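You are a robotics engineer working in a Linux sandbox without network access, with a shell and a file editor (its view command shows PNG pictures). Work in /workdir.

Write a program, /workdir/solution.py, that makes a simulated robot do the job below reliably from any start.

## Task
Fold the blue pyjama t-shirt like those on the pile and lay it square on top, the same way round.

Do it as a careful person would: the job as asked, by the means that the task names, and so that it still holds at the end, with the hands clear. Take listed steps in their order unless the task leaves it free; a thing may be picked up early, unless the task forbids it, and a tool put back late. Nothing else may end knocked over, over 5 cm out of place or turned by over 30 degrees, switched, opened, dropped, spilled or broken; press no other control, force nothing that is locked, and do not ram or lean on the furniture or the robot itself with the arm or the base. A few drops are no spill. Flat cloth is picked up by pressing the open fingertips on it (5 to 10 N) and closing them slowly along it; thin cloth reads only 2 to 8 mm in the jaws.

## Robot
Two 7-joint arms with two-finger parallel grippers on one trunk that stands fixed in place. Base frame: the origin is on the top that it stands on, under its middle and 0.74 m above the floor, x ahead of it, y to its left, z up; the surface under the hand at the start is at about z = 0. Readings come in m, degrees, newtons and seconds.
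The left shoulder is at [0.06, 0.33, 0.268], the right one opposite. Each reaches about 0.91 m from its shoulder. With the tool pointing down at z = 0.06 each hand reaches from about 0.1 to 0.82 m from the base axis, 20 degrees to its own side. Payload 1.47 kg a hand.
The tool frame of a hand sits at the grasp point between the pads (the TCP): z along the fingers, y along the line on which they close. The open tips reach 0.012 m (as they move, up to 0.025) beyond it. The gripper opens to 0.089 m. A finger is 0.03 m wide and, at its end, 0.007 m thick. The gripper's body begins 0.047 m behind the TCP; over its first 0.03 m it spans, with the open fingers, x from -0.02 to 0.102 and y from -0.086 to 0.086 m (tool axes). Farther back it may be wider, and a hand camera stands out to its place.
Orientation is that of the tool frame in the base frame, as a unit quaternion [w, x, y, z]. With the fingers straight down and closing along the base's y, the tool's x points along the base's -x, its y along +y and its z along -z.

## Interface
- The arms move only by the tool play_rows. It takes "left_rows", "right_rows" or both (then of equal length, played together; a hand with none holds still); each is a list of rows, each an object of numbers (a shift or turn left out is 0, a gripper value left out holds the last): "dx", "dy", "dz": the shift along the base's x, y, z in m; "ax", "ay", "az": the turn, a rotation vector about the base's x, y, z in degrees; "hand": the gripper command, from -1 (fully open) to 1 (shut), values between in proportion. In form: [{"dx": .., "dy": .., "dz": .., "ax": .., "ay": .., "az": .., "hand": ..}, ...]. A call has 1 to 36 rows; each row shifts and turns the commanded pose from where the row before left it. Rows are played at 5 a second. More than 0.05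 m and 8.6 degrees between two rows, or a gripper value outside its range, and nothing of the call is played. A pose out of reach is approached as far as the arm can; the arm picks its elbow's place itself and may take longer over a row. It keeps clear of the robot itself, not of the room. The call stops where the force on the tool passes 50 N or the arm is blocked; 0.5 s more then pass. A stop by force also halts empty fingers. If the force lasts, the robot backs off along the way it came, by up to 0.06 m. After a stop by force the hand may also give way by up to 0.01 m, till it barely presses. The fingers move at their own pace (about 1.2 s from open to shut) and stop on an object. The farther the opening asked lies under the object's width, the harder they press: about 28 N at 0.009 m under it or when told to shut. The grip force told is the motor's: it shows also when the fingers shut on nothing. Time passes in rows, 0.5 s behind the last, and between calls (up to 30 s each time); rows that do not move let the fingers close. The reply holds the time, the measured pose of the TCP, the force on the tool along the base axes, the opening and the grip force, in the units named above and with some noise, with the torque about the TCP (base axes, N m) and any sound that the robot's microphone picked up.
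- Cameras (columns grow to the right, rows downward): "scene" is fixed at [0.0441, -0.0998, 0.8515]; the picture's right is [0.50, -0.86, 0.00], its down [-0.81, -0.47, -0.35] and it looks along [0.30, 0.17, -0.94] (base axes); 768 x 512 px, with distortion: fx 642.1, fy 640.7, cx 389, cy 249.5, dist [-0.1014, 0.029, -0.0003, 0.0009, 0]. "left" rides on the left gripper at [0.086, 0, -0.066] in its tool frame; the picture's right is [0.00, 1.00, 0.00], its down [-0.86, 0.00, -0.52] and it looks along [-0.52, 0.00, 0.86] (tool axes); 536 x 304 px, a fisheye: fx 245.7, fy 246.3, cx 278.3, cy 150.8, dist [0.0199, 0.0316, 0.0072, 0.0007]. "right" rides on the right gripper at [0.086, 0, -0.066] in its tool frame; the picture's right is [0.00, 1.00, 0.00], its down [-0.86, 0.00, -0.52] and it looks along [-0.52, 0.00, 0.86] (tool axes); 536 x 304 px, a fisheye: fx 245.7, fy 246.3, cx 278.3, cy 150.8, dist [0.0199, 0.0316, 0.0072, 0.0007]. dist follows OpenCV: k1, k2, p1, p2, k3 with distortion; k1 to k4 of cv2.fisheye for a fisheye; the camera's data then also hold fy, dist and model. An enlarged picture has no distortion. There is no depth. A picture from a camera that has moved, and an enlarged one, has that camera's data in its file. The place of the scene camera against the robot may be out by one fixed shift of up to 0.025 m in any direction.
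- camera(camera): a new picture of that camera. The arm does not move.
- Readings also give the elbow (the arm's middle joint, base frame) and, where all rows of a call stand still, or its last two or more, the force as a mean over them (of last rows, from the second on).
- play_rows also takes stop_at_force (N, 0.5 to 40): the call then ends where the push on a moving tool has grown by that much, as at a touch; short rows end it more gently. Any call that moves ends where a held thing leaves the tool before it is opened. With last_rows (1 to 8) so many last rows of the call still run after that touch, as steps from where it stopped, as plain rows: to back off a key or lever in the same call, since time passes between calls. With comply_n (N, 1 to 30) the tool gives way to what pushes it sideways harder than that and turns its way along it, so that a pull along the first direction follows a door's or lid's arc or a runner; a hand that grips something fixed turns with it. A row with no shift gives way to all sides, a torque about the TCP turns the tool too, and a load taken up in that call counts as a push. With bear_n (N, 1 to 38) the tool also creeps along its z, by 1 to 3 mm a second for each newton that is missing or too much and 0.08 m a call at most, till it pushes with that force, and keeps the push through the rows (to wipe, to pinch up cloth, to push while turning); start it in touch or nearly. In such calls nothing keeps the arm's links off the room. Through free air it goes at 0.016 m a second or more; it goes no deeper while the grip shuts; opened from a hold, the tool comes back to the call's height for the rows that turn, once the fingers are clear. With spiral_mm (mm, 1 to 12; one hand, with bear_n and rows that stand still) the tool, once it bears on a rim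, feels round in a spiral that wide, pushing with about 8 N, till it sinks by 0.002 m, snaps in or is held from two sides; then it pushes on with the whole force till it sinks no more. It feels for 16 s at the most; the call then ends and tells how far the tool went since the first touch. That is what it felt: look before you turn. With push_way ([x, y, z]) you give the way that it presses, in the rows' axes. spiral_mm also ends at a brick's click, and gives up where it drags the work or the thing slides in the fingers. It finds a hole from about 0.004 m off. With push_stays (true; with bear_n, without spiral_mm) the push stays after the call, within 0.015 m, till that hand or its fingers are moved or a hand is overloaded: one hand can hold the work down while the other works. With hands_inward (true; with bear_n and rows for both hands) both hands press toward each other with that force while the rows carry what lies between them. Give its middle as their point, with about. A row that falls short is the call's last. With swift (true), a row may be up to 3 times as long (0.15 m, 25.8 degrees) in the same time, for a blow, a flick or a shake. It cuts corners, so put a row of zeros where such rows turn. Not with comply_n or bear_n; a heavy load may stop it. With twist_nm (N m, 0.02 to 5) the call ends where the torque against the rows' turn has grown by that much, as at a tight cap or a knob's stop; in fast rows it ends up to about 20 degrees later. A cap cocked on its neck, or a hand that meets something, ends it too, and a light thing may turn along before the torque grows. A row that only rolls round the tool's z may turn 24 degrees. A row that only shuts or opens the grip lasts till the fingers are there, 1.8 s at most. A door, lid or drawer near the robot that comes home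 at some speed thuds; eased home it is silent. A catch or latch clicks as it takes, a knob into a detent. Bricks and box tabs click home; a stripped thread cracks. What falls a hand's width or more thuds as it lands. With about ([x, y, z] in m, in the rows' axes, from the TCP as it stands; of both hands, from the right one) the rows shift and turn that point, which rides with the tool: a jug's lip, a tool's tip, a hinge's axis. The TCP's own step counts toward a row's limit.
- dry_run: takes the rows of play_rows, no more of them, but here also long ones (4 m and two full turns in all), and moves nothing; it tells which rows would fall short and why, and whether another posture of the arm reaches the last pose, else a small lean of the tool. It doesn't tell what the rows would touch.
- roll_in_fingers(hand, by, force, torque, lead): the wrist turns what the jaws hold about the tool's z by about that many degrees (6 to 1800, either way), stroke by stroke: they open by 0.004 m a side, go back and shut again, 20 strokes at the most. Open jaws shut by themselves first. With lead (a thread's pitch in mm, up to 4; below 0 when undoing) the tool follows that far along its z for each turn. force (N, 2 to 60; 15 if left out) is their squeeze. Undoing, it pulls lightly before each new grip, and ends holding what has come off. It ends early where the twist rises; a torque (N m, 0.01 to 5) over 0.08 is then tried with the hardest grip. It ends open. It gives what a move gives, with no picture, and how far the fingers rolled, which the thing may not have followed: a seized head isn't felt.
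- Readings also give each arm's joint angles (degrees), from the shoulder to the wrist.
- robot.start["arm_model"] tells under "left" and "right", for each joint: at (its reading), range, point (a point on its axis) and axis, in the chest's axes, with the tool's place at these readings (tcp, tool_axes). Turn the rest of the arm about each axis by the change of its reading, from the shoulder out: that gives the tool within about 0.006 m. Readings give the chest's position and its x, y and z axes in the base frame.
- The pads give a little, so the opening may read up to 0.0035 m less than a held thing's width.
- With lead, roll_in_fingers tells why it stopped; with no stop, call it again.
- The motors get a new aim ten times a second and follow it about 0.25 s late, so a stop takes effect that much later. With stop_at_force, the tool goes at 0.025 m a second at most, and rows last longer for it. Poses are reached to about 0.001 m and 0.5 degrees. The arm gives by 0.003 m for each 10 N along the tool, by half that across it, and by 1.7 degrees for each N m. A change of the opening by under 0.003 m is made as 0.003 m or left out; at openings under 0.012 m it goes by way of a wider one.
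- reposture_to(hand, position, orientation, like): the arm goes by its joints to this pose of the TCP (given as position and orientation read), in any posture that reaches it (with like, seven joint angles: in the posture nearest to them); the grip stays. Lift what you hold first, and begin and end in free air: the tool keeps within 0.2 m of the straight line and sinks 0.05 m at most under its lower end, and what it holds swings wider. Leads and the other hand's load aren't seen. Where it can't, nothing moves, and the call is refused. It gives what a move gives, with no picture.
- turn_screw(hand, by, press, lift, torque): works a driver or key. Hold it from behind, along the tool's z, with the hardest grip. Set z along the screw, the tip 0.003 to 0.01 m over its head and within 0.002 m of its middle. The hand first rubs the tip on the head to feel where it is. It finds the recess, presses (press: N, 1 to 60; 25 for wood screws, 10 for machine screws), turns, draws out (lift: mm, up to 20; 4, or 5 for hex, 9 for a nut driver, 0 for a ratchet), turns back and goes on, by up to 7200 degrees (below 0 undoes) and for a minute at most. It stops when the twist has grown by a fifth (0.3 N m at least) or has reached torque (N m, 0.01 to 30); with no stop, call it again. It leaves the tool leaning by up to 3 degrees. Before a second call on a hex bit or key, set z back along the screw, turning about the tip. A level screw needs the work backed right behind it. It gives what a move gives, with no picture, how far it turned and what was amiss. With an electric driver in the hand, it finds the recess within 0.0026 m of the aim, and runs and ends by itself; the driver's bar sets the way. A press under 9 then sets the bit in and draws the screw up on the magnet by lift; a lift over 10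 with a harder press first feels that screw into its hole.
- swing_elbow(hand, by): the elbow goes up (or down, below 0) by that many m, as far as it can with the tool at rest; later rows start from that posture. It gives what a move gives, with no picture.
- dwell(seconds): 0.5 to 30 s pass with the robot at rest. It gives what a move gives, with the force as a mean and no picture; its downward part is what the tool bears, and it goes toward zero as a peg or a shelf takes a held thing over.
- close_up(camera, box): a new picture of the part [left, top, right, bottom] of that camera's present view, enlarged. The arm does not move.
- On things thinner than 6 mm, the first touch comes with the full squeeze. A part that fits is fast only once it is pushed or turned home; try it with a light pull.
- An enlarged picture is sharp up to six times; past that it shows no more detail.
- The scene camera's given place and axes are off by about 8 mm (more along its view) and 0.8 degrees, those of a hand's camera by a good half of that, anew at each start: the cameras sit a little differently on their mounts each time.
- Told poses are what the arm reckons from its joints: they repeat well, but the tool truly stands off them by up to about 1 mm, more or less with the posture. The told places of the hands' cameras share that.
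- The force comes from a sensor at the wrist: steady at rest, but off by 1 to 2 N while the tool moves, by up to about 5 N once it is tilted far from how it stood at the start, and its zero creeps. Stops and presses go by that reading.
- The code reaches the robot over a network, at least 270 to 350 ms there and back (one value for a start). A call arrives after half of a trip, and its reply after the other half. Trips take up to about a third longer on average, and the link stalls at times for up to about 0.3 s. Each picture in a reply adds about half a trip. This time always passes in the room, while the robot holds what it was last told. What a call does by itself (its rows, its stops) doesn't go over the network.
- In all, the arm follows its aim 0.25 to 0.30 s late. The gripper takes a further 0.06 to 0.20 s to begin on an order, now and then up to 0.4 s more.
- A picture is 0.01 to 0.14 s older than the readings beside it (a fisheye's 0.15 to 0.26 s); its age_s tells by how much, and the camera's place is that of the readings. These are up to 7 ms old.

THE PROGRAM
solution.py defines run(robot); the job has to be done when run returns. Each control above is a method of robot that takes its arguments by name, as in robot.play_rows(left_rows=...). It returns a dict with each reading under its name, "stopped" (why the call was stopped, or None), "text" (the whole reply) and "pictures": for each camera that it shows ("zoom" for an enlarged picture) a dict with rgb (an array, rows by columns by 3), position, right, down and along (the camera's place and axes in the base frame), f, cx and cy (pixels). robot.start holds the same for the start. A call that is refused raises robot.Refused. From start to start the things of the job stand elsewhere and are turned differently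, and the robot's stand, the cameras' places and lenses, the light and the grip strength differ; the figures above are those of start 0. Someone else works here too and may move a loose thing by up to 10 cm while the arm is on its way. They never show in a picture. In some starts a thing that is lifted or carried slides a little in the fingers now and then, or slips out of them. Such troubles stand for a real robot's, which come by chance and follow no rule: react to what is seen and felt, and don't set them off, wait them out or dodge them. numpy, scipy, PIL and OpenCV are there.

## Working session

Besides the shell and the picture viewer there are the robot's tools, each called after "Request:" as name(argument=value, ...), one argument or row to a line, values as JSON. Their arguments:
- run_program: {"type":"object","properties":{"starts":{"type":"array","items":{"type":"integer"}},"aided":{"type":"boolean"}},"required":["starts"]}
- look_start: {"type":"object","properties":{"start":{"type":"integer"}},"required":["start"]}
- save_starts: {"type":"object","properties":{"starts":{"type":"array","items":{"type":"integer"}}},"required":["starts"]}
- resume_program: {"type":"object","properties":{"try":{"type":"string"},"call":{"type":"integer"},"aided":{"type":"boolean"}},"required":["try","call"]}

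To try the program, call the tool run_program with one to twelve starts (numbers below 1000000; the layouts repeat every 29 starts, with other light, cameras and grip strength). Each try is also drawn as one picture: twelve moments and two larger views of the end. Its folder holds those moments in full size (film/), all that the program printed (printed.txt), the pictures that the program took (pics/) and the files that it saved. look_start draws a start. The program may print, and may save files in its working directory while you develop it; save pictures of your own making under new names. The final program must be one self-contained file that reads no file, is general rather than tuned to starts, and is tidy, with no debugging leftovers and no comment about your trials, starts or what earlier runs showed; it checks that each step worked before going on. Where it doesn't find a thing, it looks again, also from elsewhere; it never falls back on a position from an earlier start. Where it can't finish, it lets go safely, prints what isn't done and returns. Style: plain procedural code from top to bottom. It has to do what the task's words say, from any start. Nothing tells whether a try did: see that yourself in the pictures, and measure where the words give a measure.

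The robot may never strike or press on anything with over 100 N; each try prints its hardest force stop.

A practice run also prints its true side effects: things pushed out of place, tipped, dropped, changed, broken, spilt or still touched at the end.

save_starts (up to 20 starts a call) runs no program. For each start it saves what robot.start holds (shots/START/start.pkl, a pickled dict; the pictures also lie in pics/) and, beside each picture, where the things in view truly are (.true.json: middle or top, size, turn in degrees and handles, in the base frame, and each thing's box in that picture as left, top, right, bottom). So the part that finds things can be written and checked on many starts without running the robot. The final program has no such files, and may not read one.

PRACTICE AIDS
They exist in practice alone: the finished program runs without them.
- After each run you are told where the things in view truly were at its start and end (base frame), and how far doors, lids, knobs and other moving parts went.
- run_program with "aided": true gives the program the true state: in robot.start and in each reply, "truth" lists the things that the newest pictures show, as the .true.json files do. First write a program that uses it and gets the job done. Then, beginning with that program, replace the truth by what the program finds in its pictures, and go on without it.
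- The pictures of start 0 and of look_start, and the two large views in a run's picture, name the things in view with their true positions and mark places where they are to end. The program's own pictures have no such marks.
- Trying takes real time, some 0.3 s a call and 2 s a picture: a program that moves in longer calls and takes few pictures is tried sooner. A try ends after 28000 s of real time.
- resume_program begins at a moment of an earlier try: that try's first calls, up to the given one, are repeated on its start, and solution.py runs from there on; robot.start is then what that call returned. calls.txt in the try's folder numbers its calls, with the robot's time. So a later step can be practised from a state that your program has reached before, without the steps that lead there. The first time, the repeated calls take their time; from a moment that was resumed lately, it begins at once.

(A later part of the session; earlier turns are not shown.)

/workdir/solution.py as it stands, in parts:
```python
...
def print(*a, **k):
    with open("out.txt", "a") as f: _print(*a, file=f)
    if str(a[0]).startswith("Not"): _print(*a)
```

View /workdir/dev/o.png

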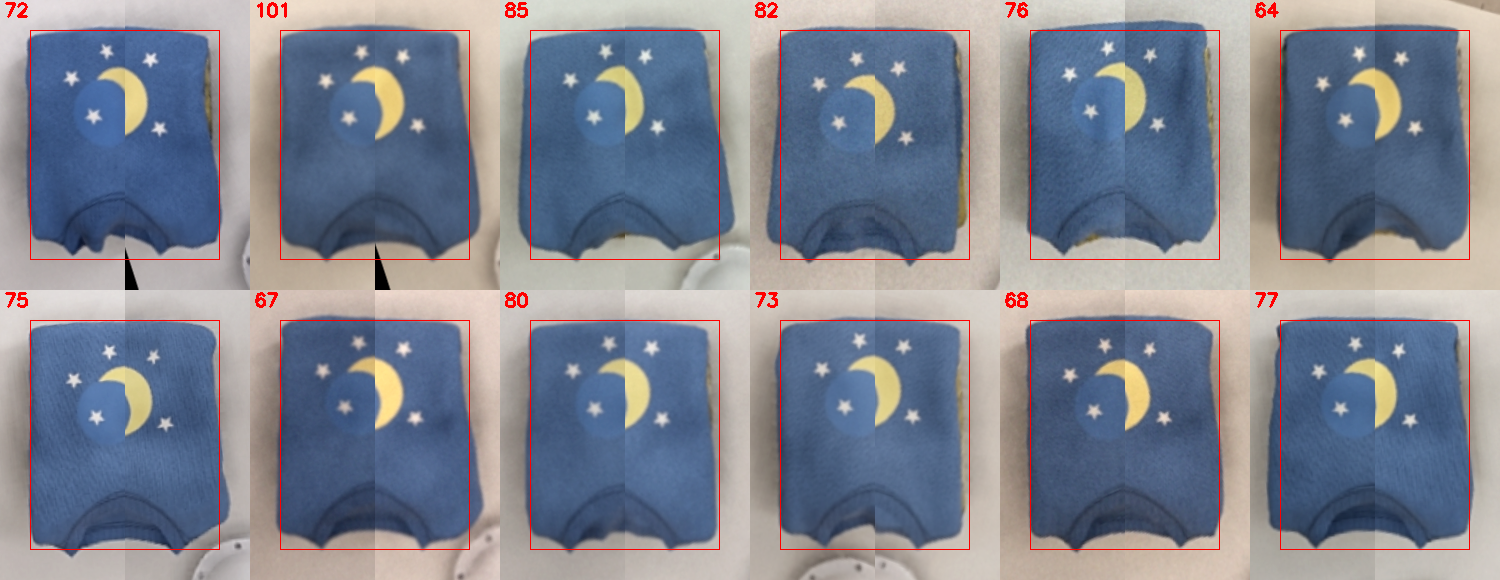

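```bash
cd /workdir; cat dev/b.sh; cat dev/p0_head.py; wc -l dev/p1_vis.py dev/p2_mot.py
```

```text
#!/bin/bash
cd /workdir; cat dev/p0_head.py dev/p1_vis.py dev/p2_mot.py "$@" > solution.py; python3 -m py_compile solution.py
"""Folds the blue t-shirt like those on the pile and lays it square on top of them.

The hand cameras measure the shirt and the pile. Each side is folded under by pinching its fold line with
both hands and draping it. The strip that is left is pinched across its middle, so that it hangs folded in
half, laid on the pile from the collar end on, patted flat and measured. Lengths are in metres and angles in
degrees. A frame is (x, y, heading); its heading runs from the collar to the other end.
"""
import math

import cv2
import numpy as np
from scipy import ndimage
from scipy.optimize import least_squares
from scipy.spatial.transform import Rotation as Rot

HANDS = ("left", "right")
HAND_ON = {1: "left", -1: "right"}
UP = np.array([0.0, 0.0, 1.0])
SHOULDER = (0.06, 0.33)             # x and y of the left one
CAMERA = (0.086, 0.0, -0.066)       # a hand's camera in its tool frame
OPEN = 0.089                        # full opening of the jaws
TIP = 0.026                         # from the TCP to the tips of the shut fingers
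CELL = 0.002                        # of the maps seen from above
CLOTH_Z = 0.002                     # top of the flat shirt
LAYER = 0.021                       # thickness of a folded shirt
RIM = 0.0055                        # its rounded edge, outside the lit face
SPREAD = 0.006                      # how much a folded shirt widens as it is laid down
SIDE_PINCH, CROSS_PINCH = 0.04, 0.055   # cloth gathered for a side fold and for the fold across
# The way of a pinched fold line, high enough for the sleeve to hang free: inward and up in lengths of the flap, and tilt.
ARCH = ((0.44, 0.84, 12), (0.79, 1.12, 20), (1.1, 1.2, 25))
TOE_IN = 29                         # of the carrying fingers; it keeps the hanging side folds shut
SLANT = 45                          # of the far hand, which reaches across to the pile
# That hand's lean at the start and the end of laying: more keeps it off the other arm, less reaches farther.
FAR_LEANS = ((50, 20), (65, 40), (80, 45), (35, 0), (25, -10), (10, -20), (0, -34), (90, 50))
PRESS = dict(bear_n=7, push_way=[0, 0, -1])
EDGE_LIMIT, JUT_LIMIT = 0.025, 0.015    # of a neat fold
MISFIT_LIMIT = 0.02                 # between a seen outline and the expected one
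TRIES = 4


# ---------------------------------------------------------------- geometry

def axes(heading):
    """Unit vectors along a heading and to its left."""
    c, s = math.cos(math.radians(heading)), math.sin(math.radians(heading))
    return np.array([c, s, 0.0]), np.array([-s, c, 0.0])


def wrapped(angle):
    return (angle + 180) % 360 - 180


def place(frame, along, left=0.0, z=0.0):
    """Base-frame points from coordinates in a frame."""
    ahead, aside = axes(frame[2])
    along, left, z = (np.asarray(c, float)[..., None] for c in (along, left, z))
    return np.array([frame[0], frame[1], 0.0]) + along * ahead + left * aside + z * UP


def moved(frame, along, left, turn=0.0):
    x, y, _ = place(frame, along, left)
    return x, y, wrapped(frame[2] + turn)


def about(axis, angle):
    return Rot.from_rotvec(math.radians(angle) * np.asarray(axis, float))


def tool(heading, tilt=0.0):
    """Fingers down with the camera's side toward a heading, then tilted so that they point toward it."""
    return about(UP, heading) * about((0, 1, 0), -tilt) * about((1, 0, 0), 180)


  326 dev/p1_vis.py
  380 dev/p2_mot.py
  706 total
```

```bash
cd /workdir; cat dev/p1_vis.py
```

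```text
# ---------------------------------------------------------------- pictures

def project(pic, points):
    """Pixel columns and rows of base-frame points in a hand camera's picture."""
    way = np.asarray(points, float) - pic["position"]
    x, y, z = way @ pic["right"], way @ pic["down"], way @ pic["along"]
    radius = np.maximum(np.hypot(x, y), 1e-9)
    angle = np.arctan2(radius, z)
    scale = angle * np.polyval([*pic["dist"][::-1], 1], angle**2) / radius
    return pic["f"] * x * scale + pic["cx"], pic["fy"] * y * scale + pic["cy"]


def rays(pic, pixels):
    """Lines of sight of pixels, as their (right, down, along) parts."""
    lens = np.array([[pic["f"], 0, pic["cx"]], [0, pic["fy"], pic["cy"]], [0, 0, 1.0]])
    xy = cv2.fisheye.undistortPoints(np.asarray(pixels, float).reshape(-1, 1, 2), lens, pic["dist"])
    return np.c_[xy.reshape(-1, 2), np.ones(len(xy))]


def on_plane(pic, sight, z):
    way = sight @ np.array([pic["right"], pic["down"], pic["along"]])
    return pic["position"] + way * ((z - pic["position"][2]) / np.minimum(way[:, 2], -1e-3))[:, None]


def remounted(pic, error):
    """The picture with its camera shifted and turned by a mounting error (camera axes; m and rad)."""
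    told = np.array([pic["right"], pic["down"], pic["along"]])
    true = Rot.from_rotvec(error[3:]).as_matrix().T @ told
    return dict(pic, position=pic["position"] + error[:3] @ told, right=true[0], down=true[1], along=true[2])


def blobs(mask, seeds, least):
    """The parts of a mask that hold enough seed pixels."""
    count, label = cv2.connectedComponents(mask.astype(np.uint8))
    good = np.bincount(label[seeds & mask], minlength=count) >= least
    good[0] = False
    return good[label]


def grown(mask, pixels):
    return cv2.dilate(mask.astype(np.uint8), np.ones((2 * pixels + 1,) * 2, np.uint8)) > 0


def labelled(pic, hand):
    """The picture with its pixels sorted: blue shirt, yellow top of the pile, and dark things that may hide them."""
    rgb = cv2.GaussianBlur(pic["rgb"].astype(np.float32), (0, 0), 0.8)
    high, low = rgb.max(2), rgb.min(2)
    pale = (low > 0.72 * high) & (low > 0.7 * np.percentile(low, 98))
    white = np.median(rgb[pale], 0) if pale.sum() > 200 else np.full(3, np.percentile(high, 98))
    r, g, b = np.moveaxis(rgb / white, 2, 0)
    bright = np.maximum(np.maximum(r, g), b)
    blueness = (b - r) / (b + r + 0.08)
    warmth = (np.minimum(r, g) - b) / (np.minimum(r, g) + b + 0.08)
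    blue = blobs(((blueness > 0.12) & (bright > 0.42)) | ((blueness > 0.19) & (bright > 0.2)), blueness > 0.19, 150)
    blue = ndimage.binary_fill_holes(blue)
    yellow = ndimage.binary_fill_holes(blobs((warmth > 0.1) & (bright > 0.35), warmth > 0.14, 150))
    hidden = grown(ndimage.binary_opening(bright < 0.3, np.ones((3, 3))), 4)
    hidden[:2] = hidden[-2:] = hidden[:, :2] = hidden[:, -2:] = True
    rest = ~blue & ~hidden
    scraps = rest & ~blobs(rest, rest, 5000)  # bits of the print, cut off by a finger or the picture's edge
    camera = {key: np.asarray(pic[key], float) for key in ("position", "right", "down", "along", "dist")}
    return dict(pic, **camera, hand=hand, bright=bright, shirt=blue, pile=yellow & ~blue & ~scraps,
                hides={"shirt": hidden | scraps, "pile": hidden | scraps | grown(blue, 4)})


def edge_distance(mask):
    """Signed distance to a mask's edge, below zero inside."""
    return np.where(mask, 0.5 - ndimage.distance_transform_edt(mask), ndimage.distance_transform_edt(~mask) - 0.5)


def sample(image, u, v, outside=None):
    mode = "nearest" if outside is None else "constant"
    return ndimage.map_coordinates(np.asarray(image, np.float32), [v, u], order=1, mode=mode, cval=outside or 0)


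def outline_views(pics, what):
    """For each picture that shows enough of a thing's outline: lines of sight to it, and distance maps."""
    views = []
    for pic in pics:
        hidden = pic["hides"][what]
        v, u = np.nonzero(pic[what] & ~ndimage.binary_erosion(pic[what]) & ~hidden)
        if len(u) < 80:
            continue
        distance = ndimage.gaussian_filter(edge_distance(pic[what]), 0.8).astype(np.float32)
        slope_v, slope_u = np.gradient(distance)
        u, v = u[::max(1, len(u) // 120)], v[::max(1, len(u) // 120)]
        pixels = np.c_[u - distance[v, u] * slope_u[v, u], v - distance[v, u] * slope_v[v, u]]
        views.append(dict(pic=pic, sight=rays(pic, pixels), distance=distance,
                          free=ndimage.distance_transform_edt(~hidden).astype(np.float32)))
    return views


def disagreement(views, cameras, z):
    """How far each view's outline, laid on the plane z, is from the others' (pixels), and where that can be told."""
    points = [on_plane(camera, view["sight"], z) for view, camera in zip(views, cameras)]
    gaps, usable = [], []
    for i, (view, camera) in enumerate(zip(views, cameras)):
        u, v = project(camera, np.vstack(points[:i] + points[i + 1:]))
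        gaps.append(sample(view["distance"], u, v))
        usable.append(sample(view["free"], u, v, 0) > np.abs(gaps[-1]) + 2)
    return np.concatenate(gaps), np.concatenate(usable)


def calibrate(pics):
    """The mounting errors of the hand cameras that make all views of the flat shirt agree; None if they can't."""
    views = outline_views(pics, "shirt")
    if len(views) < 4:
        return None
    spread = np.tile([0.005, 0.005, 0.006, 0.009, 0.009, 0.009], 2)

    def errors(x):
        return dict(zip(HANDS, (x * spread).reshape(2, 6)))

    def gaps(x):
        return disagreement(views, [remounted(v["pic"], errors(x)[v["pic"]["hand"]]) for v in views], CLOTH_Z)

    x = np.zeros(12)
    for scale in (0.4, 0.14):
        usable = gaps(x)[1]
        x = least_squares(lambda x: np.r_[gaps(x)[0][usable] * 0.2, x], x, loss="soft_l1", f_scale=scale, max_nfev=8).x
    gap, usable = gaps(x)
    if usable.sum() < 300 or np.percentile(np.abs(gap[usable]), 80) > 1.2 or np.abs(x).max() > 4.5:
        return None
    return errors(x)


# ---------------------------------------------------------------- maps seen from above

def ticks(reach):
    count = int(round(reach / CELL))
    return np.arange(-count, count + 1) * CELL


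def reach_of(mask):
    return mask.shape[0] // 2 * CELL


def grid(reach):
    """Coordinates (along, left) of a map's cells: its rows run along the frame, its columns to the left."""
    return np.meshgrid(ticks(reach), ticks(reach), indexing="ij")


def blended(pics, what, frame, z, reach, value):
    """A value of the pictures laid on the plane z round a frame, near and steep views counting most."""
    points = place(frame, *grid(reach), z)
    total, weights = np.zeros(points.shape[:2]), np.full(points.shape[:2], 1e-6)
    for pic in pics:
        u, v = (c.astype(np.float32) for c in project(pic, points))
        seen = cv2.remap((~pic["hides"][what] | pic[what]).astype(np.float32), u, v, cv2.INTER_NEAREST)
        height, distance = pic["position"][2] - z, np.linalg.norm(points - pic["position"], axis=-1)
        weight = seen * (height > 0.45 * distance) * height**2 / distance**6
        total += weight * cv2.remap(value(pic).astype(np.float32), u, v, cv2.INTER_LINEAR)
        weights += weight
    return (total / weights).astype(np.float32)


def top_view(pics, what, frame, z, reach):
    """Map round a frame: 1 on the thing, -1 beside it, 0 where unseen."""
    return blended(pics, what, frame, z, reach, lambda pic: 2.0 * pic[what] - 1)


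def silhouette(pics, frame, z):
    """Map of a thick folded shirt that rests at the height z: what no view from above shows to be beside it."""
    views = np.array([top_view([pic], "shirt", frame, z, 0.26) for pic in pics])
    return np.where((views == 0).all(0), 0, np.where(views == 0, 1, views).min(0))


def main_blob(view):
    """The largest piece of a map, without specks and holes."""
    label, count = ndimage.label(ndimage.binary_opening(view > 0, iterations=2))
    if count == 0:
        return label > 0
    core = label == 1 + np.argmax(np.bincount(label.ravel())[1:])
    return ndimage.binary_fill_holes((view > 0) & ndimage.binary_dilation(core, iterations=4))


def area(mask):
    return mask.sum() * CELL**2


def cells(mask):
    """Coordinates (along, left) of a mask's cells."""
    return (np.argwhere(mask) - mask.shape[0] // 2) * CELL


def borders(mask):
    """Per row of a mask: its place, and the mask's upper and lower limit along that row."""
    rows = np.nonzero(mask.any(1))[0]
    at = ticks(reach_of(mask))
    return at[rows], at[-1 - mask[rows, ::-1].argmax(1)] + CELL / 2, at[mask[rows].argmax(1)] - CELL / 2


def fully_seen(view, mask):
    rim = grown(mask, 3) & ~mask
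    return mask.any() and np.mean(view[rim] == 0) < 0.08 and not (mask[[0, -1]].any() or mask[:, [0, -1]].any())


def mirror_heading(mask):
    """The heading, within the frame, of the line about which a shape is most nearly symmetric."""
    points = cells(mask)[::7]
    middle, image = points.mean(0), mask.astype(np.float32)

    def overlap(angle):
        side = axes(angle)[1][:2]
        mirrored = points - 2 * np.outer((points - middle) @ side, side)
        return sample(image, *(mirrored / CELL + mask.shape[0] // 2).T[::-1], 0).mean()

    best = max(np.arange(-90, 90, 2.0), key=overlap)
    return max(best + np.arange(-2, 2.1, 0.2), key=overlap)


def misfit(pics, thing):
    """How far a thing, as far as it is seen, sticks out of its expected outline or falls short of it."""
    mask = thing["mask"]
    view = top_view(pics, thing["what"], thing["frame"], thing["z"], reach_of(mask))
    distance = edge_distance(mask) * CELL
    on, off = (ndimage.binary_opening(sign * view > 0.5, iterations=2) for sign in (1, -1))
    return max(distance[on].max(initial=0), -distance[off].min(initial=0))


def locate(pics, thing):
    """The frame, near the last one, in which a thing's expected outline fits the pictures best."""
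    view = top_view(pics, thing["what"], thing["frame"], thing["z"], reach_of(thing["mask"]) + 0.13)
    view = cv2.GaussianBlur(view, (0, 0), 1.0)
    shape, points = thing["mask"].astype(np.float32), cells(thing["mask"])[::3]
    middle = shape.shape[0] // 2

    def score(guess):
        at = place(guess, *points.T)[:, :2] / CELL + view.shape[0] // 2
        return sample(view, at[:, 1], at[:, 0], 0).mean() - 0.01 * math.hypot(*guess[:2]) - 1e-4 * abs(guess[2])

    guesses = [np.zeros(3)]
    for turn in range(-32, 33, 4):
        turned = cv2.warpAffine(shape, cv2.getRotationMatrix2D((middle, middle), turn, 1), shape.shape)
        scores = cv2.matchTemplate(view, turned, cv2.TM_CCORR)
        best = np.array(np.unravel_index(scores.argmax(), scores.shape))
        guesses.append(np.r_[(best - scores.shape[0] // 2) * CELL, turn])
    guess = max(guesses, key=score)
    for size in (2, 1, 0.5, 0.25):
        steps = size * np.array([(a * CELL, b * CELL, c) for a in (0, -1, 1) for b in (0, -1, 1) for c in (0, -1, 1)])
        for _ in range(2):
            guess = max(guess + steps, key=score)
    return moved(thing["frame"], *guess)


def has_moved(pics, thing):
    x, y, heading = locate(pics, thing)
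    return math.dist((x, y), thing["frame"][:2]) > 0.012 or abs(wrapped(heading - thing["frame"][2])) > 3


def find(pics, what, z):
    """Roughly where a thing lies in front of the robot, as a frame; None if too little of it is seen."""
    ahead = (0.3, 0.0, 0.0)
    mask = main_blob(top_view(pics, what, ahead, z, 0.7))
    return moved(ahead, *cells(mask).mean(0)) if area(mask) > 0.006 else None


def measure_shirt(pics):
    """The flat shirt: its frame, outline, span and the places of its hem and collar; None unless all of it is seen."""
    frame = find(pics, "shirt", CLOTH_Z)
    if frame is None:
        return None
    view = top_view(pics, "shirt", frame, CLOTH_Z, 0.4)
    mask = main_blob(view)
    if area(mask) < 0.04 or not fully_seen(view, mask):
        return None
    frame = moved(frame, *cells(mask).mean(0), mirror_heading(mask))
    along, left, right = borders(main_blob(top_view(pics, "shirt", frame, CLOTH_Z, 0.34)))
    if along[np.argmax(left - right)] > 0:  # the sleeves are at the collar's end
        frame = moved(frame, 0, 0, 180)
    mask = main_blob(top_view(pics, "shirt", frame, CLOTH_Z, 0.34))
    across, hem, top = borders(mask.T)
    return dict(what="shirt", frame=frame, z=CLOTH_Z, mask=mask, hem=np.median(hem[np.abs(across) < 0.1]),
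                collar=top.min(), top_edge=(across, top), span=np.ptp(across))


def collar_score(pics, frame, z):
    """How much the near end of a folded shirt looks like a collar: a notch in the outline and dark seams."""
    mask = main_blob(top_view(pics, "pile", frame, z, 0.18))
    across, _, near = borders(mask.T)
    half = across.max()
    notch = np.median(near[np.abs(across) < 0.25 * half]) - near[np.abs(across) < 0.85 * half].min()
    shade = blended(pics, "pile", frame, z, 0.18, lambda pic: pic["bright"] - cv2.GaussianBlur(pic["bright"], (0, 0), 4))
    along, left = grid(0.18)
    zone = ndimage.binary_erosion(mask, iterations=6) & (along < near.min() + 0.08) & (np.abs(left) < 0.5 * half)
    return notch + (-0.25 * np.percentile(shade[zone], 3) if zone.any() else 0)


def measure_box(mask):
    """The ends, width, middle line and turn of a folded shirt's outline."""
    along, left, right = borders(mask)
    _, far, near = borders(mask.T)
    sides = (along > along[0] + 0.03) & (along < along[-1] - 0.015)
    slope, middle = np.polyfit(along[sides], (left + right)[sides] / 2, 1)
    return dict(near=near.min(), far=np.median(far), width=np.median((left - right)[sides]), middle=middle,
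                turn=math.degrees(math.atan(slope)))


def measure_pile(pics):
    """The pile's top shirt: its frame, outline, sizes and height; None unless all of it is seen."""
    views = outline_views(pics, "pile")
    if len(views) < 2:
        return None

    def spread(z):
        gap, usable = disagreement(views, [view["pic"] for view in views], z)
        return np.minimum(np.abs(gap[usable]), 6).mean() if usable.sum() > 60 else 9

    z = min(np.arange(0.01, 0.16, 0.002), key=spread)
    frame = find(pics, "pile", z)
    if frame is None or spread(z) > 2.5:
        return None
    view = top_view(pics, "pile", frame, z, 0.22)
    mask = main_blob(view)
    if area(mask) < 0.015 or not fully_seen(view, mask):
        return None
    turn = cv2.minAreaRect(cells(mask).astype(np.float32))[2]
    frame = max((moved(frame, *cells(mask).mean(0), turn + quarter) for quarter in range(0, 360, 90)),
                key=lambda option: collar_score(pics, option, z))
    for _ in range(2):
        box = measure_box(main_blob(top_view(pics, "pile", frame, z, 0.18)))
        frame = moved(frame, (box["far"] + box["near"]) / 2, box["middle"], box["turn"])
    return dict(what="pile", frame=frame, z=z, mask=main_blob(top_view(pics, "pile", frame, z, 0.18)),
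                length=box["far"] - box["near"] + 2 * RIM, width=box["width"] + 2 * RIM, top=z + LAYER / 2)
```

```bash
cd /workdir; cat dev/p2_mot.py
```

```text
# ---------------------------------------------------------------- moving
# rig holds the robot, its latest readings and the cameras' mounting errors.
# A key is a dict of hand: (position, orientation, opening); None keeps what was.

def position(rig, hand):
    return np.array(rig["now"][hand + "_position"], float)


def orientation(rig, hand):
    w, x, y, z = rig["now"][hand + "_orientation"]
    return Rot.from_quat([x, y, z, w])


def holds(rig, hand):
    return 0.002 < rig["now"][hand + "_gripper_width"] < 0.0135


def row(shift=(0, 0, 0), turn=(0, 0, 0), opening=None):
    values = dict(zip(("dx", "dy", "dz", "ax", "ay", "az"), map(float, (*shift, *turn))))
    return values if opening is None else dict(values, hand=float(np.clip(1 - 2 * opening / OPEN, -1, 1)))


def rows_through(rig, keys, step, turn_step):
    """Rows that take the hands through the keys together."""
    last = {hand: (position(rig, hand), orientation(rig, hand)) for hand in keys[0]}
    rows = {hand: [] for hand in keys[0]}
    for key in keys:
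        legs = {}
        for hand, (point, turn, opening) in key.items():
            point = last[hand][0] if point is None else np.asarray(point, float)
            turn = last[hand][1] if turn is None else turn
            legs[hand] = (point - last[hand][0], np.degrees((turn * last[hand][1].inv()).as_rotvec()), opening)
            last[hand] = (point, turn)
        count = 1 + int(max(max(np.linalg.norm(s) / step, np.linalg.norm(t) / turn_step) for s, t, _ in legs.values()))
        for hand, (shift, turn, opening) in legs.items():
            rows[hand] += [row(shift / count, turn / count, opening)] * count
    return rows


def play(rig, rows, **options):
    """Plays rows for one or both hands; gives what cut them short, or None."""
    for first in range(0, len(next(iter(rows.values()))), 36):
        reply = rig["robot"].play_rows(**{hand + "_rows": r[first:first + 36] for hand, r in rows.items()}, **options)
        rig["now"] = reply
        trouble = reply["stopped"] or next((f"{name}: {reply[name]}" for name in reply if "out of reach" in name), None)
        if trouble:
            return trouble
    return None


def try_move(rig, keys, step=0.048):
    return play(rig, rows_through(rig, keys, step, 8.4))


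def keys_left(rig, keys, origin):
    """The keys not yet passed by hands that set out from an origin."""
    def stacked(key):
        return np.concatenate([origin[hand] if key[hand][0] is None else key[hand][0] for hand in origin])

    now = np.concatenate([position(rig, hand) for hand in origin])
    points = [np.concatenate(list(origin.values()))] + [stacked(key) for key in keys]
    detours = [math.dist(a, now) + math.dist(now, b) - math.dist(a, b) for a, b in zip(points, points[1:])]
    return keys[int(np.argmin(detours)):]


def move(rig, keys, step=0.048):
    """Takes the hands through the keys; an arm that falls short raises its elbow and goes on."""
    for _ in range(3):
        origin = {hand: position(rig, hand) for hand in keys[0]}
        trouble = try_move(rig, keys, step)
        if not trouble:
            return
        if rig["now"]["stopped"]:
            break
        keys = keys_left(rig, keys, origin)
        rig["now"] = rig["robot"].swing_elbow(hand=trouble.split()[0], by=0.15)
    raise RuntimeError(f"a move was cut short ({trouble})")


def in_reach(rig, keys):
    rows = rows_through(rig, keys, 1.0, 180.0)
    return "fall short" not in rig["robot"].dry_run(**{hand + "_rows": r for hand, r in rows.items()})["text"]


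def reposture(rig, side, point, turn):
    """Takes a hand to a pose by the joints, into the posture with the elbow on top; tells whether it could."""
    wrist, facing = point - 0.2 * turn.apply(UP), turn.apply([1, 0, 0])
    bearing = math.degrees(math.atan2(wrist[1] - side * SHOULDER[1], wrist[0] - SHOULDER[0]))
    roll = wrapped(math.degrees(math.atan2(facing[1], facing[0])) - bearing)
    x, y, z, w = map(float, turn.as_quat())
    try:
        rig["now"] = rig["robot"].reposture_to(hand=HAND_ON[side], position=list(map(float, point)), orientation=[w, x, y, z],
                                               like=[-side * bearing, 0, 0, 115, 0, 65, side * roll])
    except rig["robot"].Refused:
        return False
    return not rig["now"]["stopped"]


def pinch(rig, opening, way):
    """Presses the open fingertips on the cloth and gathers it along a way, while the leading finger stands still."""
    trouble = play(rig, {hand: [row()] * 5 for hand in HANDS}, **PRESS)
    widths = [*np.linspace(opening, 0.014, int(round((opening - 0.014) / 0.005)) + 1), 0.004, 0.004, 0.004]
    rows = [row(way * (before - width) / 2, opening=width if width > 0.01 else 0) for before, width in zip(widths, widths[1:])]
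    trouble = trouble or play(rig, {hand: rows for hand in HANDS}, **PRESS)
    return not trouble and all(holds(rig, hand) for hand in HANDS)


def release(rig, opening, way):
    """Opens slowly while moving along a way, so that the gathered cloth lies down, and lifts the hands off."""
    stages = ((0.004, 0.001, 0.38), (0.008, 0.002, 0.7), (0.012, 0.006, 1), (0.02, 0.025, 1), (0.02, 0.07, 1))
    move(rig, [{hand: (position(rig, hand) + ahead * way + rise * UP, None, share * opening) for hand in HANDS}
               for ahead, rise, share in stages])


def let_go(rig):
    """Lowers what is still held till the hands touch down, opens them and lifts them clear."""
    holding = [hand for hand in HANDS if holds(rig, hand)]
    if holding:
        drop = max(0.0, min(position(rig, hand)[2] for hand in holding) - 0.045)
        keys = [{hand: (position(rig, hand) - drop * UP, None, None) for hand in holding}]
        play(rig, rows_through(rig, keys, 0.01, 8.4), stop_at_force=6)
    play(rig, {hand: [row(opening=CROSS_PINCH)] for hand in HANDS})
    for hand in HANDS:
        rise = np.clip(0.22 - position(rig, hand)[2], 0, 0.12)
        try_move(rig, [{hand: (position(rig, hand) + rise * UP, None, None)}], 0.025)


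# ---------------------------------------------------------------- looking

def look(rig, hands=HANDS):
    pics = [labelled(rig["robot"].camera(camera=hand)["pictures"][hand], hand) for hand in hands]
    return [remounted(pic, rig["mounts"][pic["hand"]]) for pic in pics]


def over(frame, z, heading):
    """A hand's pose with its camera above a frame, the fingers out of the way and the elbow kept forward."""
    turn = about((0, 1, 0), 15) * tool(heading, 22)
    return np.array([max(frame[0], 0.33), frame[1], z + 0.35]) - turn.apply(CAMERA), turn, OPEN


def survey(rig):
    """Looks from several sides, finds how the cameras sit, and measures the shirt and the pile."""
    for extra in (0.0, 0.04, -0.04):
        rig["mounts"] = {hand: np.zeros(6) for hand in HANDS}
        pics = look(rig)
        for side in (1, -1):
            point = np.array([0.48, 0.17 * side, 0.28 + extra])
            if not reposture(rig, side, point, tool(0)):
                move(rig, [{HAND_ON[side]: (point, tool(heading), None)} for heading in (-90 * side, 0)])
        pics += look(rig)
        middle = (find(pics, "shirt", CLOTH_Z) or (0, 0))[1]
        move(rig, [{HAND_ON[s]: ((0.38, middle + s * (0.28 + extra), 0.32), tool(-90 * s, 36), OPEN) for s in (1, -1)}])
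        pics += look(rig)
        near = find(pics, "pile", 0.05)
        for side in (1, -1):
            if near is None:
                move(rig, [{HAND_ON[side]: over((0.35, 0.48 * side), 0.05, -90 * side)}])
                pics += look(rig, [HAND_ON[side]])
                near = find(pics, "pile", 0.05)
        if near is None:
            continue
        side = 1 if near[1] > 0 else -1
        move(rig, [{HAND_ON[side]: over(near, 0.05, -90 * side),
                    HAND_ON[-side]: ((0.45, -0.15 * side, 0.3), tool(30 * side, 15), OPEN)}])
        pics += look(rig)
        mounts = calibrate(pics)
        if mounts is None:
            continue
        pics = [remounted(pic, mounts[pic["hand"]]) for pic in pics]
        shirt, pile = measure_shirt(pics), measure_pile(pics)
        if shirt and pile:
            rig["mounts"] = mounts
            return shirt, pile
    raise RuntimeError("the flat shirt and the pile were not both found")


def still_there(rig, shirt):
    """Whether the shirt lies where it is thought to. A doubt that a look from above has cleared isn't raised again."""
    doubted = shirt.pop("doubted", None)
    if not has_moved(look(rig), shirt):
        return True
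    if doubted and math.dist(doubted[:2], shirt["frame"][:2]) < 0.005:
        return True
    shirt["doubted"] = shirt["frame"]
    return False


def overlook(rig, shirt):
    """Looks at the shirt from above its hem and follows it to where it now lies."""
    frame = shirt["frame"]
    move(rig, [{HAND_ON[s]: (place(frame, shirt["hem"] - 0.07, 0.15 * s, 0.26), tool(frame[2]), OPEN) for s in (1, -1)}])
    pics = look(rig)
    shirt["frame"] = locate(pics, shirt)
    return pics


# ---------------------------------------------------------------- folding

def drape(rig, heading, side, flap):
    """Lifts the pinched fold line till the side hangs free, and sets it down outward so that the side lies under."""
    ahead, aside = axes(heading)
    held = {hand: position(rig, hand) * (1, 1, 0) for hand in HANDS}

    def key(inward, z, tilt):
        turn = about(ahead, -side * tilt)
        return {hand: (held[hand] - side * inward * aside + z * UP + turn.apply(TIP * UP), turn * tool(heading), None)
                for hand in HANDS}

    # If the cloth slips out of one hand, the other still brings its end back.
    try_move(rig, [key(inward * flap, z * flap, tilt) for inward, z, tilt in ARCH], 0.02)
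    if try_move(rig, [key(0.004, 0.016, 0), key(0, 0.01, 0)], 0.015):
        move(rig, [key(0, 0.01, 0)], 0.015)
    release(rig, SIDE_PINCH, side * aside)


def fold_side(rig, shirt, width, side):
    """Folds one side of the shirt, with its sleeve, under, along a line that leaves a strip of this width."""
    line = side * width / 2
    ends = {HAND_ON[side]: shirt["hem"] - 0.02, HAND_ON[-side]: np.interp(line, *shirt["top_edge"]) + 0.025}
    flap = (shirt["span"] - width - SIDE_PINCH) / 2
    folded = shirt["mask"] & (side * (line - grid(reach_of(shirt["mask"]))[1]) > 0.003)

    def hover(z):
        return {hand: (place(shirt["frame"], end, line, z), tool(shirt["frame"][2]), SIDE_PINCH) for hand, end in ends.items()}

    for _ in range(TRIES):
        heading = shirt["frame"][2]
        move(rig, [hover(0.13)])
        reposture(rig, -side, *hover(0.13)[HAND_ON[-side]][:2])
        move(rig, [hover(0.08)])
        if not still_there(rig, shirt):
            move(rig, [hover(0.13)])
            overlook(rig, shirt)
            continue
        move(rig, [hover(0.033)])
        if not pinch(rig, SIDE_PINCH, -side * axes(heading)[1]):
            release(rig, SIDE_PINCH, side * axes(heading)[1])
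            overlook(rig, shirt)
            continue
        drape(rig, heading, side, flap)
        result = dict(shirt, mask=folded, z=LAYER / 3)
        if misfit(overlook(rig, result), result) < MISFIT_LIMIT:
            shirt.update(result)
            return
        shirt["frame"] = result["frame"]
    raise RuntimeError(f"the shirt's {HAND_ON[side]} side is not folded under")


# ---------------------------------------------------------------- stacking
# A hold tells how the strip is carried: the side that the pile is on, how far each hand is from the strip's
# middle line, and the length from the held fold to the collar.

def carrying_key(hold, point, heading, leans=(0, 0), toe_in=0.0, opening=None):
    """Both hands with the middle of the held fold at a point. The near and the far one lean toward the collar's end."""
    ahead, aside = axes(heading)
    key = {}
    for side, lean, slant in zip((hold["side"], -hold["side"]), leans, (0, SLANT)):
        turn = about(ahead, -side * toe_in) * about(aside, lean)
        key[HAND_ON[side]] = (point + side * hold["apart"] * aside + turn.apply(TIP * UP),
                              turn * tool(heading + 90 * hold["side"], slant), opening)
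    return key


def pick_up(rig, shirt, hold):
    """Pinches the strip across its middle and lifts it till it hangs folded in half."""
    fold = shirt["collar"] + hold["length"] + 0.003
    for _ in range(TRIES):
        frame = shirt["frame"]
        ready = carrying_key(dict(hold, apart=0.145), place(frame, fold + 0.1, 0, 0.17), frame[2], opening=CROSS_PINCH)
        move(rig, [ready])
        for side in (1, -1):
            reposture(rig, side, *ready[HAND_ON[side]][:2])
        move(rig, [carrying_key(hold, place(frame, fold, 0, 0.08), frame[2])])
        if still_there(rig, shirt):
            move(rig, [carrying_key(hold, place(frame, fold, 0, 0.012), frame[2])])
            if pinch(rig, CROSS_PINCH, axes(frame[2])[0]):
                half, hanging = place(frame, fold + 0.085, 0, 0.12), place(frame, fold + 0.105, 0.03 * hold["side"], hold["high"])
                move(rig, [carrying_key(hold, half, frame[2], (10, 0), 0.6 * TOE_IN),
                           carrying_key(hold, hanging, frame[2], (35, 0), TOE_IN)], 0.025)
                return
            release(rig, CROSS_PINCH, -axes(frame[2])[0])
        move(rig, [ready])
        overlook(rig, shirt)
    raise RuntimeError("the strip could not be picked up")


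def laying_keys(hold, pile, far_leans):
    """From hanging over the pile's collar end to lying on the pile, and on to where the hands come off."""
    frame, hang = pile["frame"], hold["length"] - CROSS_PINCH / 2
    first, last = np.array([50, far_leans[0]]), np.array([min(20, far_leans[1] + 18), far_leans[1]])
    stages = ((0, hang + 0.03, first), (-0.012, hang + 0.005, first), (0.09, hang - 0.1, (2 * first + last) / 3),
              (hang - 0.012, 0.031, last), (hang, 0.023, last), (hang + 0.022, 0.045, last))
    return [carrying_key(hold, place(frame, along - hold["length"] / 2, 0, pile["top"] + rise), frame[2], leans, TOE_IN)
            for along, rise, leans in stages]


def plan_laying(rig, hold, pile, via=None):
    """The way onto the pile, by way of a frame if one is given, that both arms can follow, if possible with room to spare."""
    def way(far_leans, nearer=0.0, outward=0.0):
        keys = laying_keys(hold, dict(pile, frame=np.add(pile["frame"], (-nearer, outward * hold["side"], 0))), far_leans)
        if via:
            keys.insert(0, carrying_key(hold, place(via, 0, 0, hold["high"]), via[2], (50, far_leans[0] / 2), TOE_IN))
        return keys

    for spare in (0.015, 0.0):
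        for far_leans in FAR_LEANS:
            if in_reach(rig, way(far_leans, nearer=spare / 3)) and in_reach(rig, way(far_leans, outward=spare)):
                return way(far_leans)[:-1]
    raise RuntimeError("the pile is out of reach")


def lay_on_pile(rig, shirt, pile, hold):
    """Carries the hanging shirt over the pile, looks whether that has moved, and lays the shirt on it."""
    side, goal = hold["side"], place(pile["frame"], -hold["length"] / 2)
    here = sum(position(rig, hand) for hand in HANDS) / 2
    via = (max(0.34, goal[0]), (here[1] + goal[1]) / 2, shirt["frame"][2] + wrapped(pile["frame"][2] - shirt["frame"][2]) / 2)
    keys = plan_laying(rig, hold, pile, via)
    move(rig, keys[:2], 0.025)
    for _ in range(TRIES):
        pics = look(rig)
        if misfit(pics, pile) < MISFIT_LIMIT:
            break
        pile["frame"] = locate(pics, pile)
        keys = plan_laying(rig, hold, pile)
        move(rig, keys[:1], 0.025)
    if not all(holds(rig, hand) for hand in HANDS):
        raise RuntimeError("the shirt has slipped from a hand")
    try_move(rig, keys[-4:-3], 0.015)  # the collar touches down; beside the other arm, this may end a little short
    move(rig, keys[-3:], 0.015)
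    release(rig, CROSS_PINCH - 0.005, axes(pile["frame"][2])[0])
    far = HAND_ON[-side]
    move(rig, [{far: (position(rig, far) + (-0.03, -0.1 * side, 0.03), None, OPEN)},
               {far: ((0.42, -0.05 * side, 0.26), tool(90 * side, SLANT), OPEN)}])


def pat_flat(rig, pile, side):
    """Presses the open fingertips lightly on the folded shirt, across the half that its fold puffs up."""
    hand, turn = HAND_ON[side], tool(pile["frame"][2] + 90 * side)
    for left in side * np.linspace(0.05, -0.05, 4):
        above, near = ({hand: (place(pile["frame"], 0.05, left, pile["top"] + rise), turn, OPEN)} for rise in (0.07, 0.05))
        move(rig, [above, near])
        if not play(rig, {hand: [row(-0.005 * UP)] * 8}, stop_at_force=3):
            raise RuntimeError("the shirt is not felt on the pile")
        move(rig, [above])


def inspect(rig, pile, side):
    """Measures the folded shirt against the pile, from above both of its sides."""
    hand, pics = HAND_ON[side], []
    for along, left in ((0.08, 0.09 * side), (0.1, -0.09 * side)):
        move(rig, [{hand: over(moved(pile["frame"], along, left), pile["top"], 90 * side)}])
        pics += look(rig, [hand])
    mask = main_blob(silhouette(pics, pile["frame"], pile["top"] + LAYER / 2))
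    if area(mask) < pile["length"] * pile["width"] / 2:
        raise RuntimeError("the shirt is not seen on the pile")
    along, left, right = borders(mask)
    beyond = np.array([[along[-1], -along[0]], [left.max(), -right.min()]]) - np.array([[pile["length"]], [pile["width"]]]) / 2
    edges, size = np.abs(beyond).max(), np.abs(beyond.sum(1)).max()
    juts = max(left.max() - np.median(left), np.median(right) - right.min())
    report = f"edges within {edges:.3f} m and size within {size:.3f} m of the pile's, {juts:.3f} m sticking out"
    if max(edges, size) > EDGE_LIMIT or juts > JUT_LIMIT:
        raise RuntimeError("the shirt is on the pile, but not neatly: " + report)
    print("Folded and on the pile:", report)


def run(robot):
    rig = dict(robot=robot, now=robot.start)
    try:
        shirt, pile = survey(rig)
        width, length = pile["width"] - SPREAD, max(pile["length"] - 0.003, (shirt["hem"] - shirt["collar"]) / 2)
        for side in (1, -1):
            fold_side(rig, shirt, width, side)
        hold = dict(side=1 if pile["frame"][1] > 0 else -1, apart=width / 2 - 0.03, length=length, high=pile["top"] + length)
        pick_up(rig, shirt, hold)
        lay_on_pile(rig, shirt, pile, hold)
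        pat_flat(rig, pile, hold["side"])
        inspect(rig, pile, hold["side"])
    except (RuntimeError, robot.Refused) as trouble:
        print("Not done:", trouble)
        let_go(rig)
```

```bash
cd /workdir; sed -i 's/^SPREAD = 0.006 /SPREAD = 0.003 /' dev/p0_head.py; dev/b.sh; cp solution.py dev/solution_027.py; grep -n "SPREAD" solution.py; tail -5 solution.py; python3 -c "
for s in range(227,262): print(s, s%29, end=' | ')"
```

```text
27:SPREAD = 0.003                      # how much a folded shirt widens as it is laid down
769:        width, length = pile["width"] - SPREAD, max(pile["length"] - 0.003, (shirt["hem"] - shirt["collar"]) / 2)
        pat_flat(rig, pile, hold["side"])
        inspect(rig, pile, hold["side"])
    except (RuntimeError, robot.Refused) as trouble:
        print("Not done:", trouble)
        let_go(rig)
227 24 | 228 25 | 229 26 | 230 27 | 231 28 | 232 0 | 233 1 | 234 2 | 235 3 | 236 4 | 237 5 | 238 6 | 239 7 | 240 8 | 241 9 | 242 10 | 243 11 | 244 12 | 245 13 | 246 14 | 247 15 | 248 16 | 249 17 | 250 18 | 251 19 | 252 20 | 253 21 | 254 22 | 255 23 | 256 24 | 257 25 | 258 26 | 259 27 | 260 28 | 261 0 | 
```

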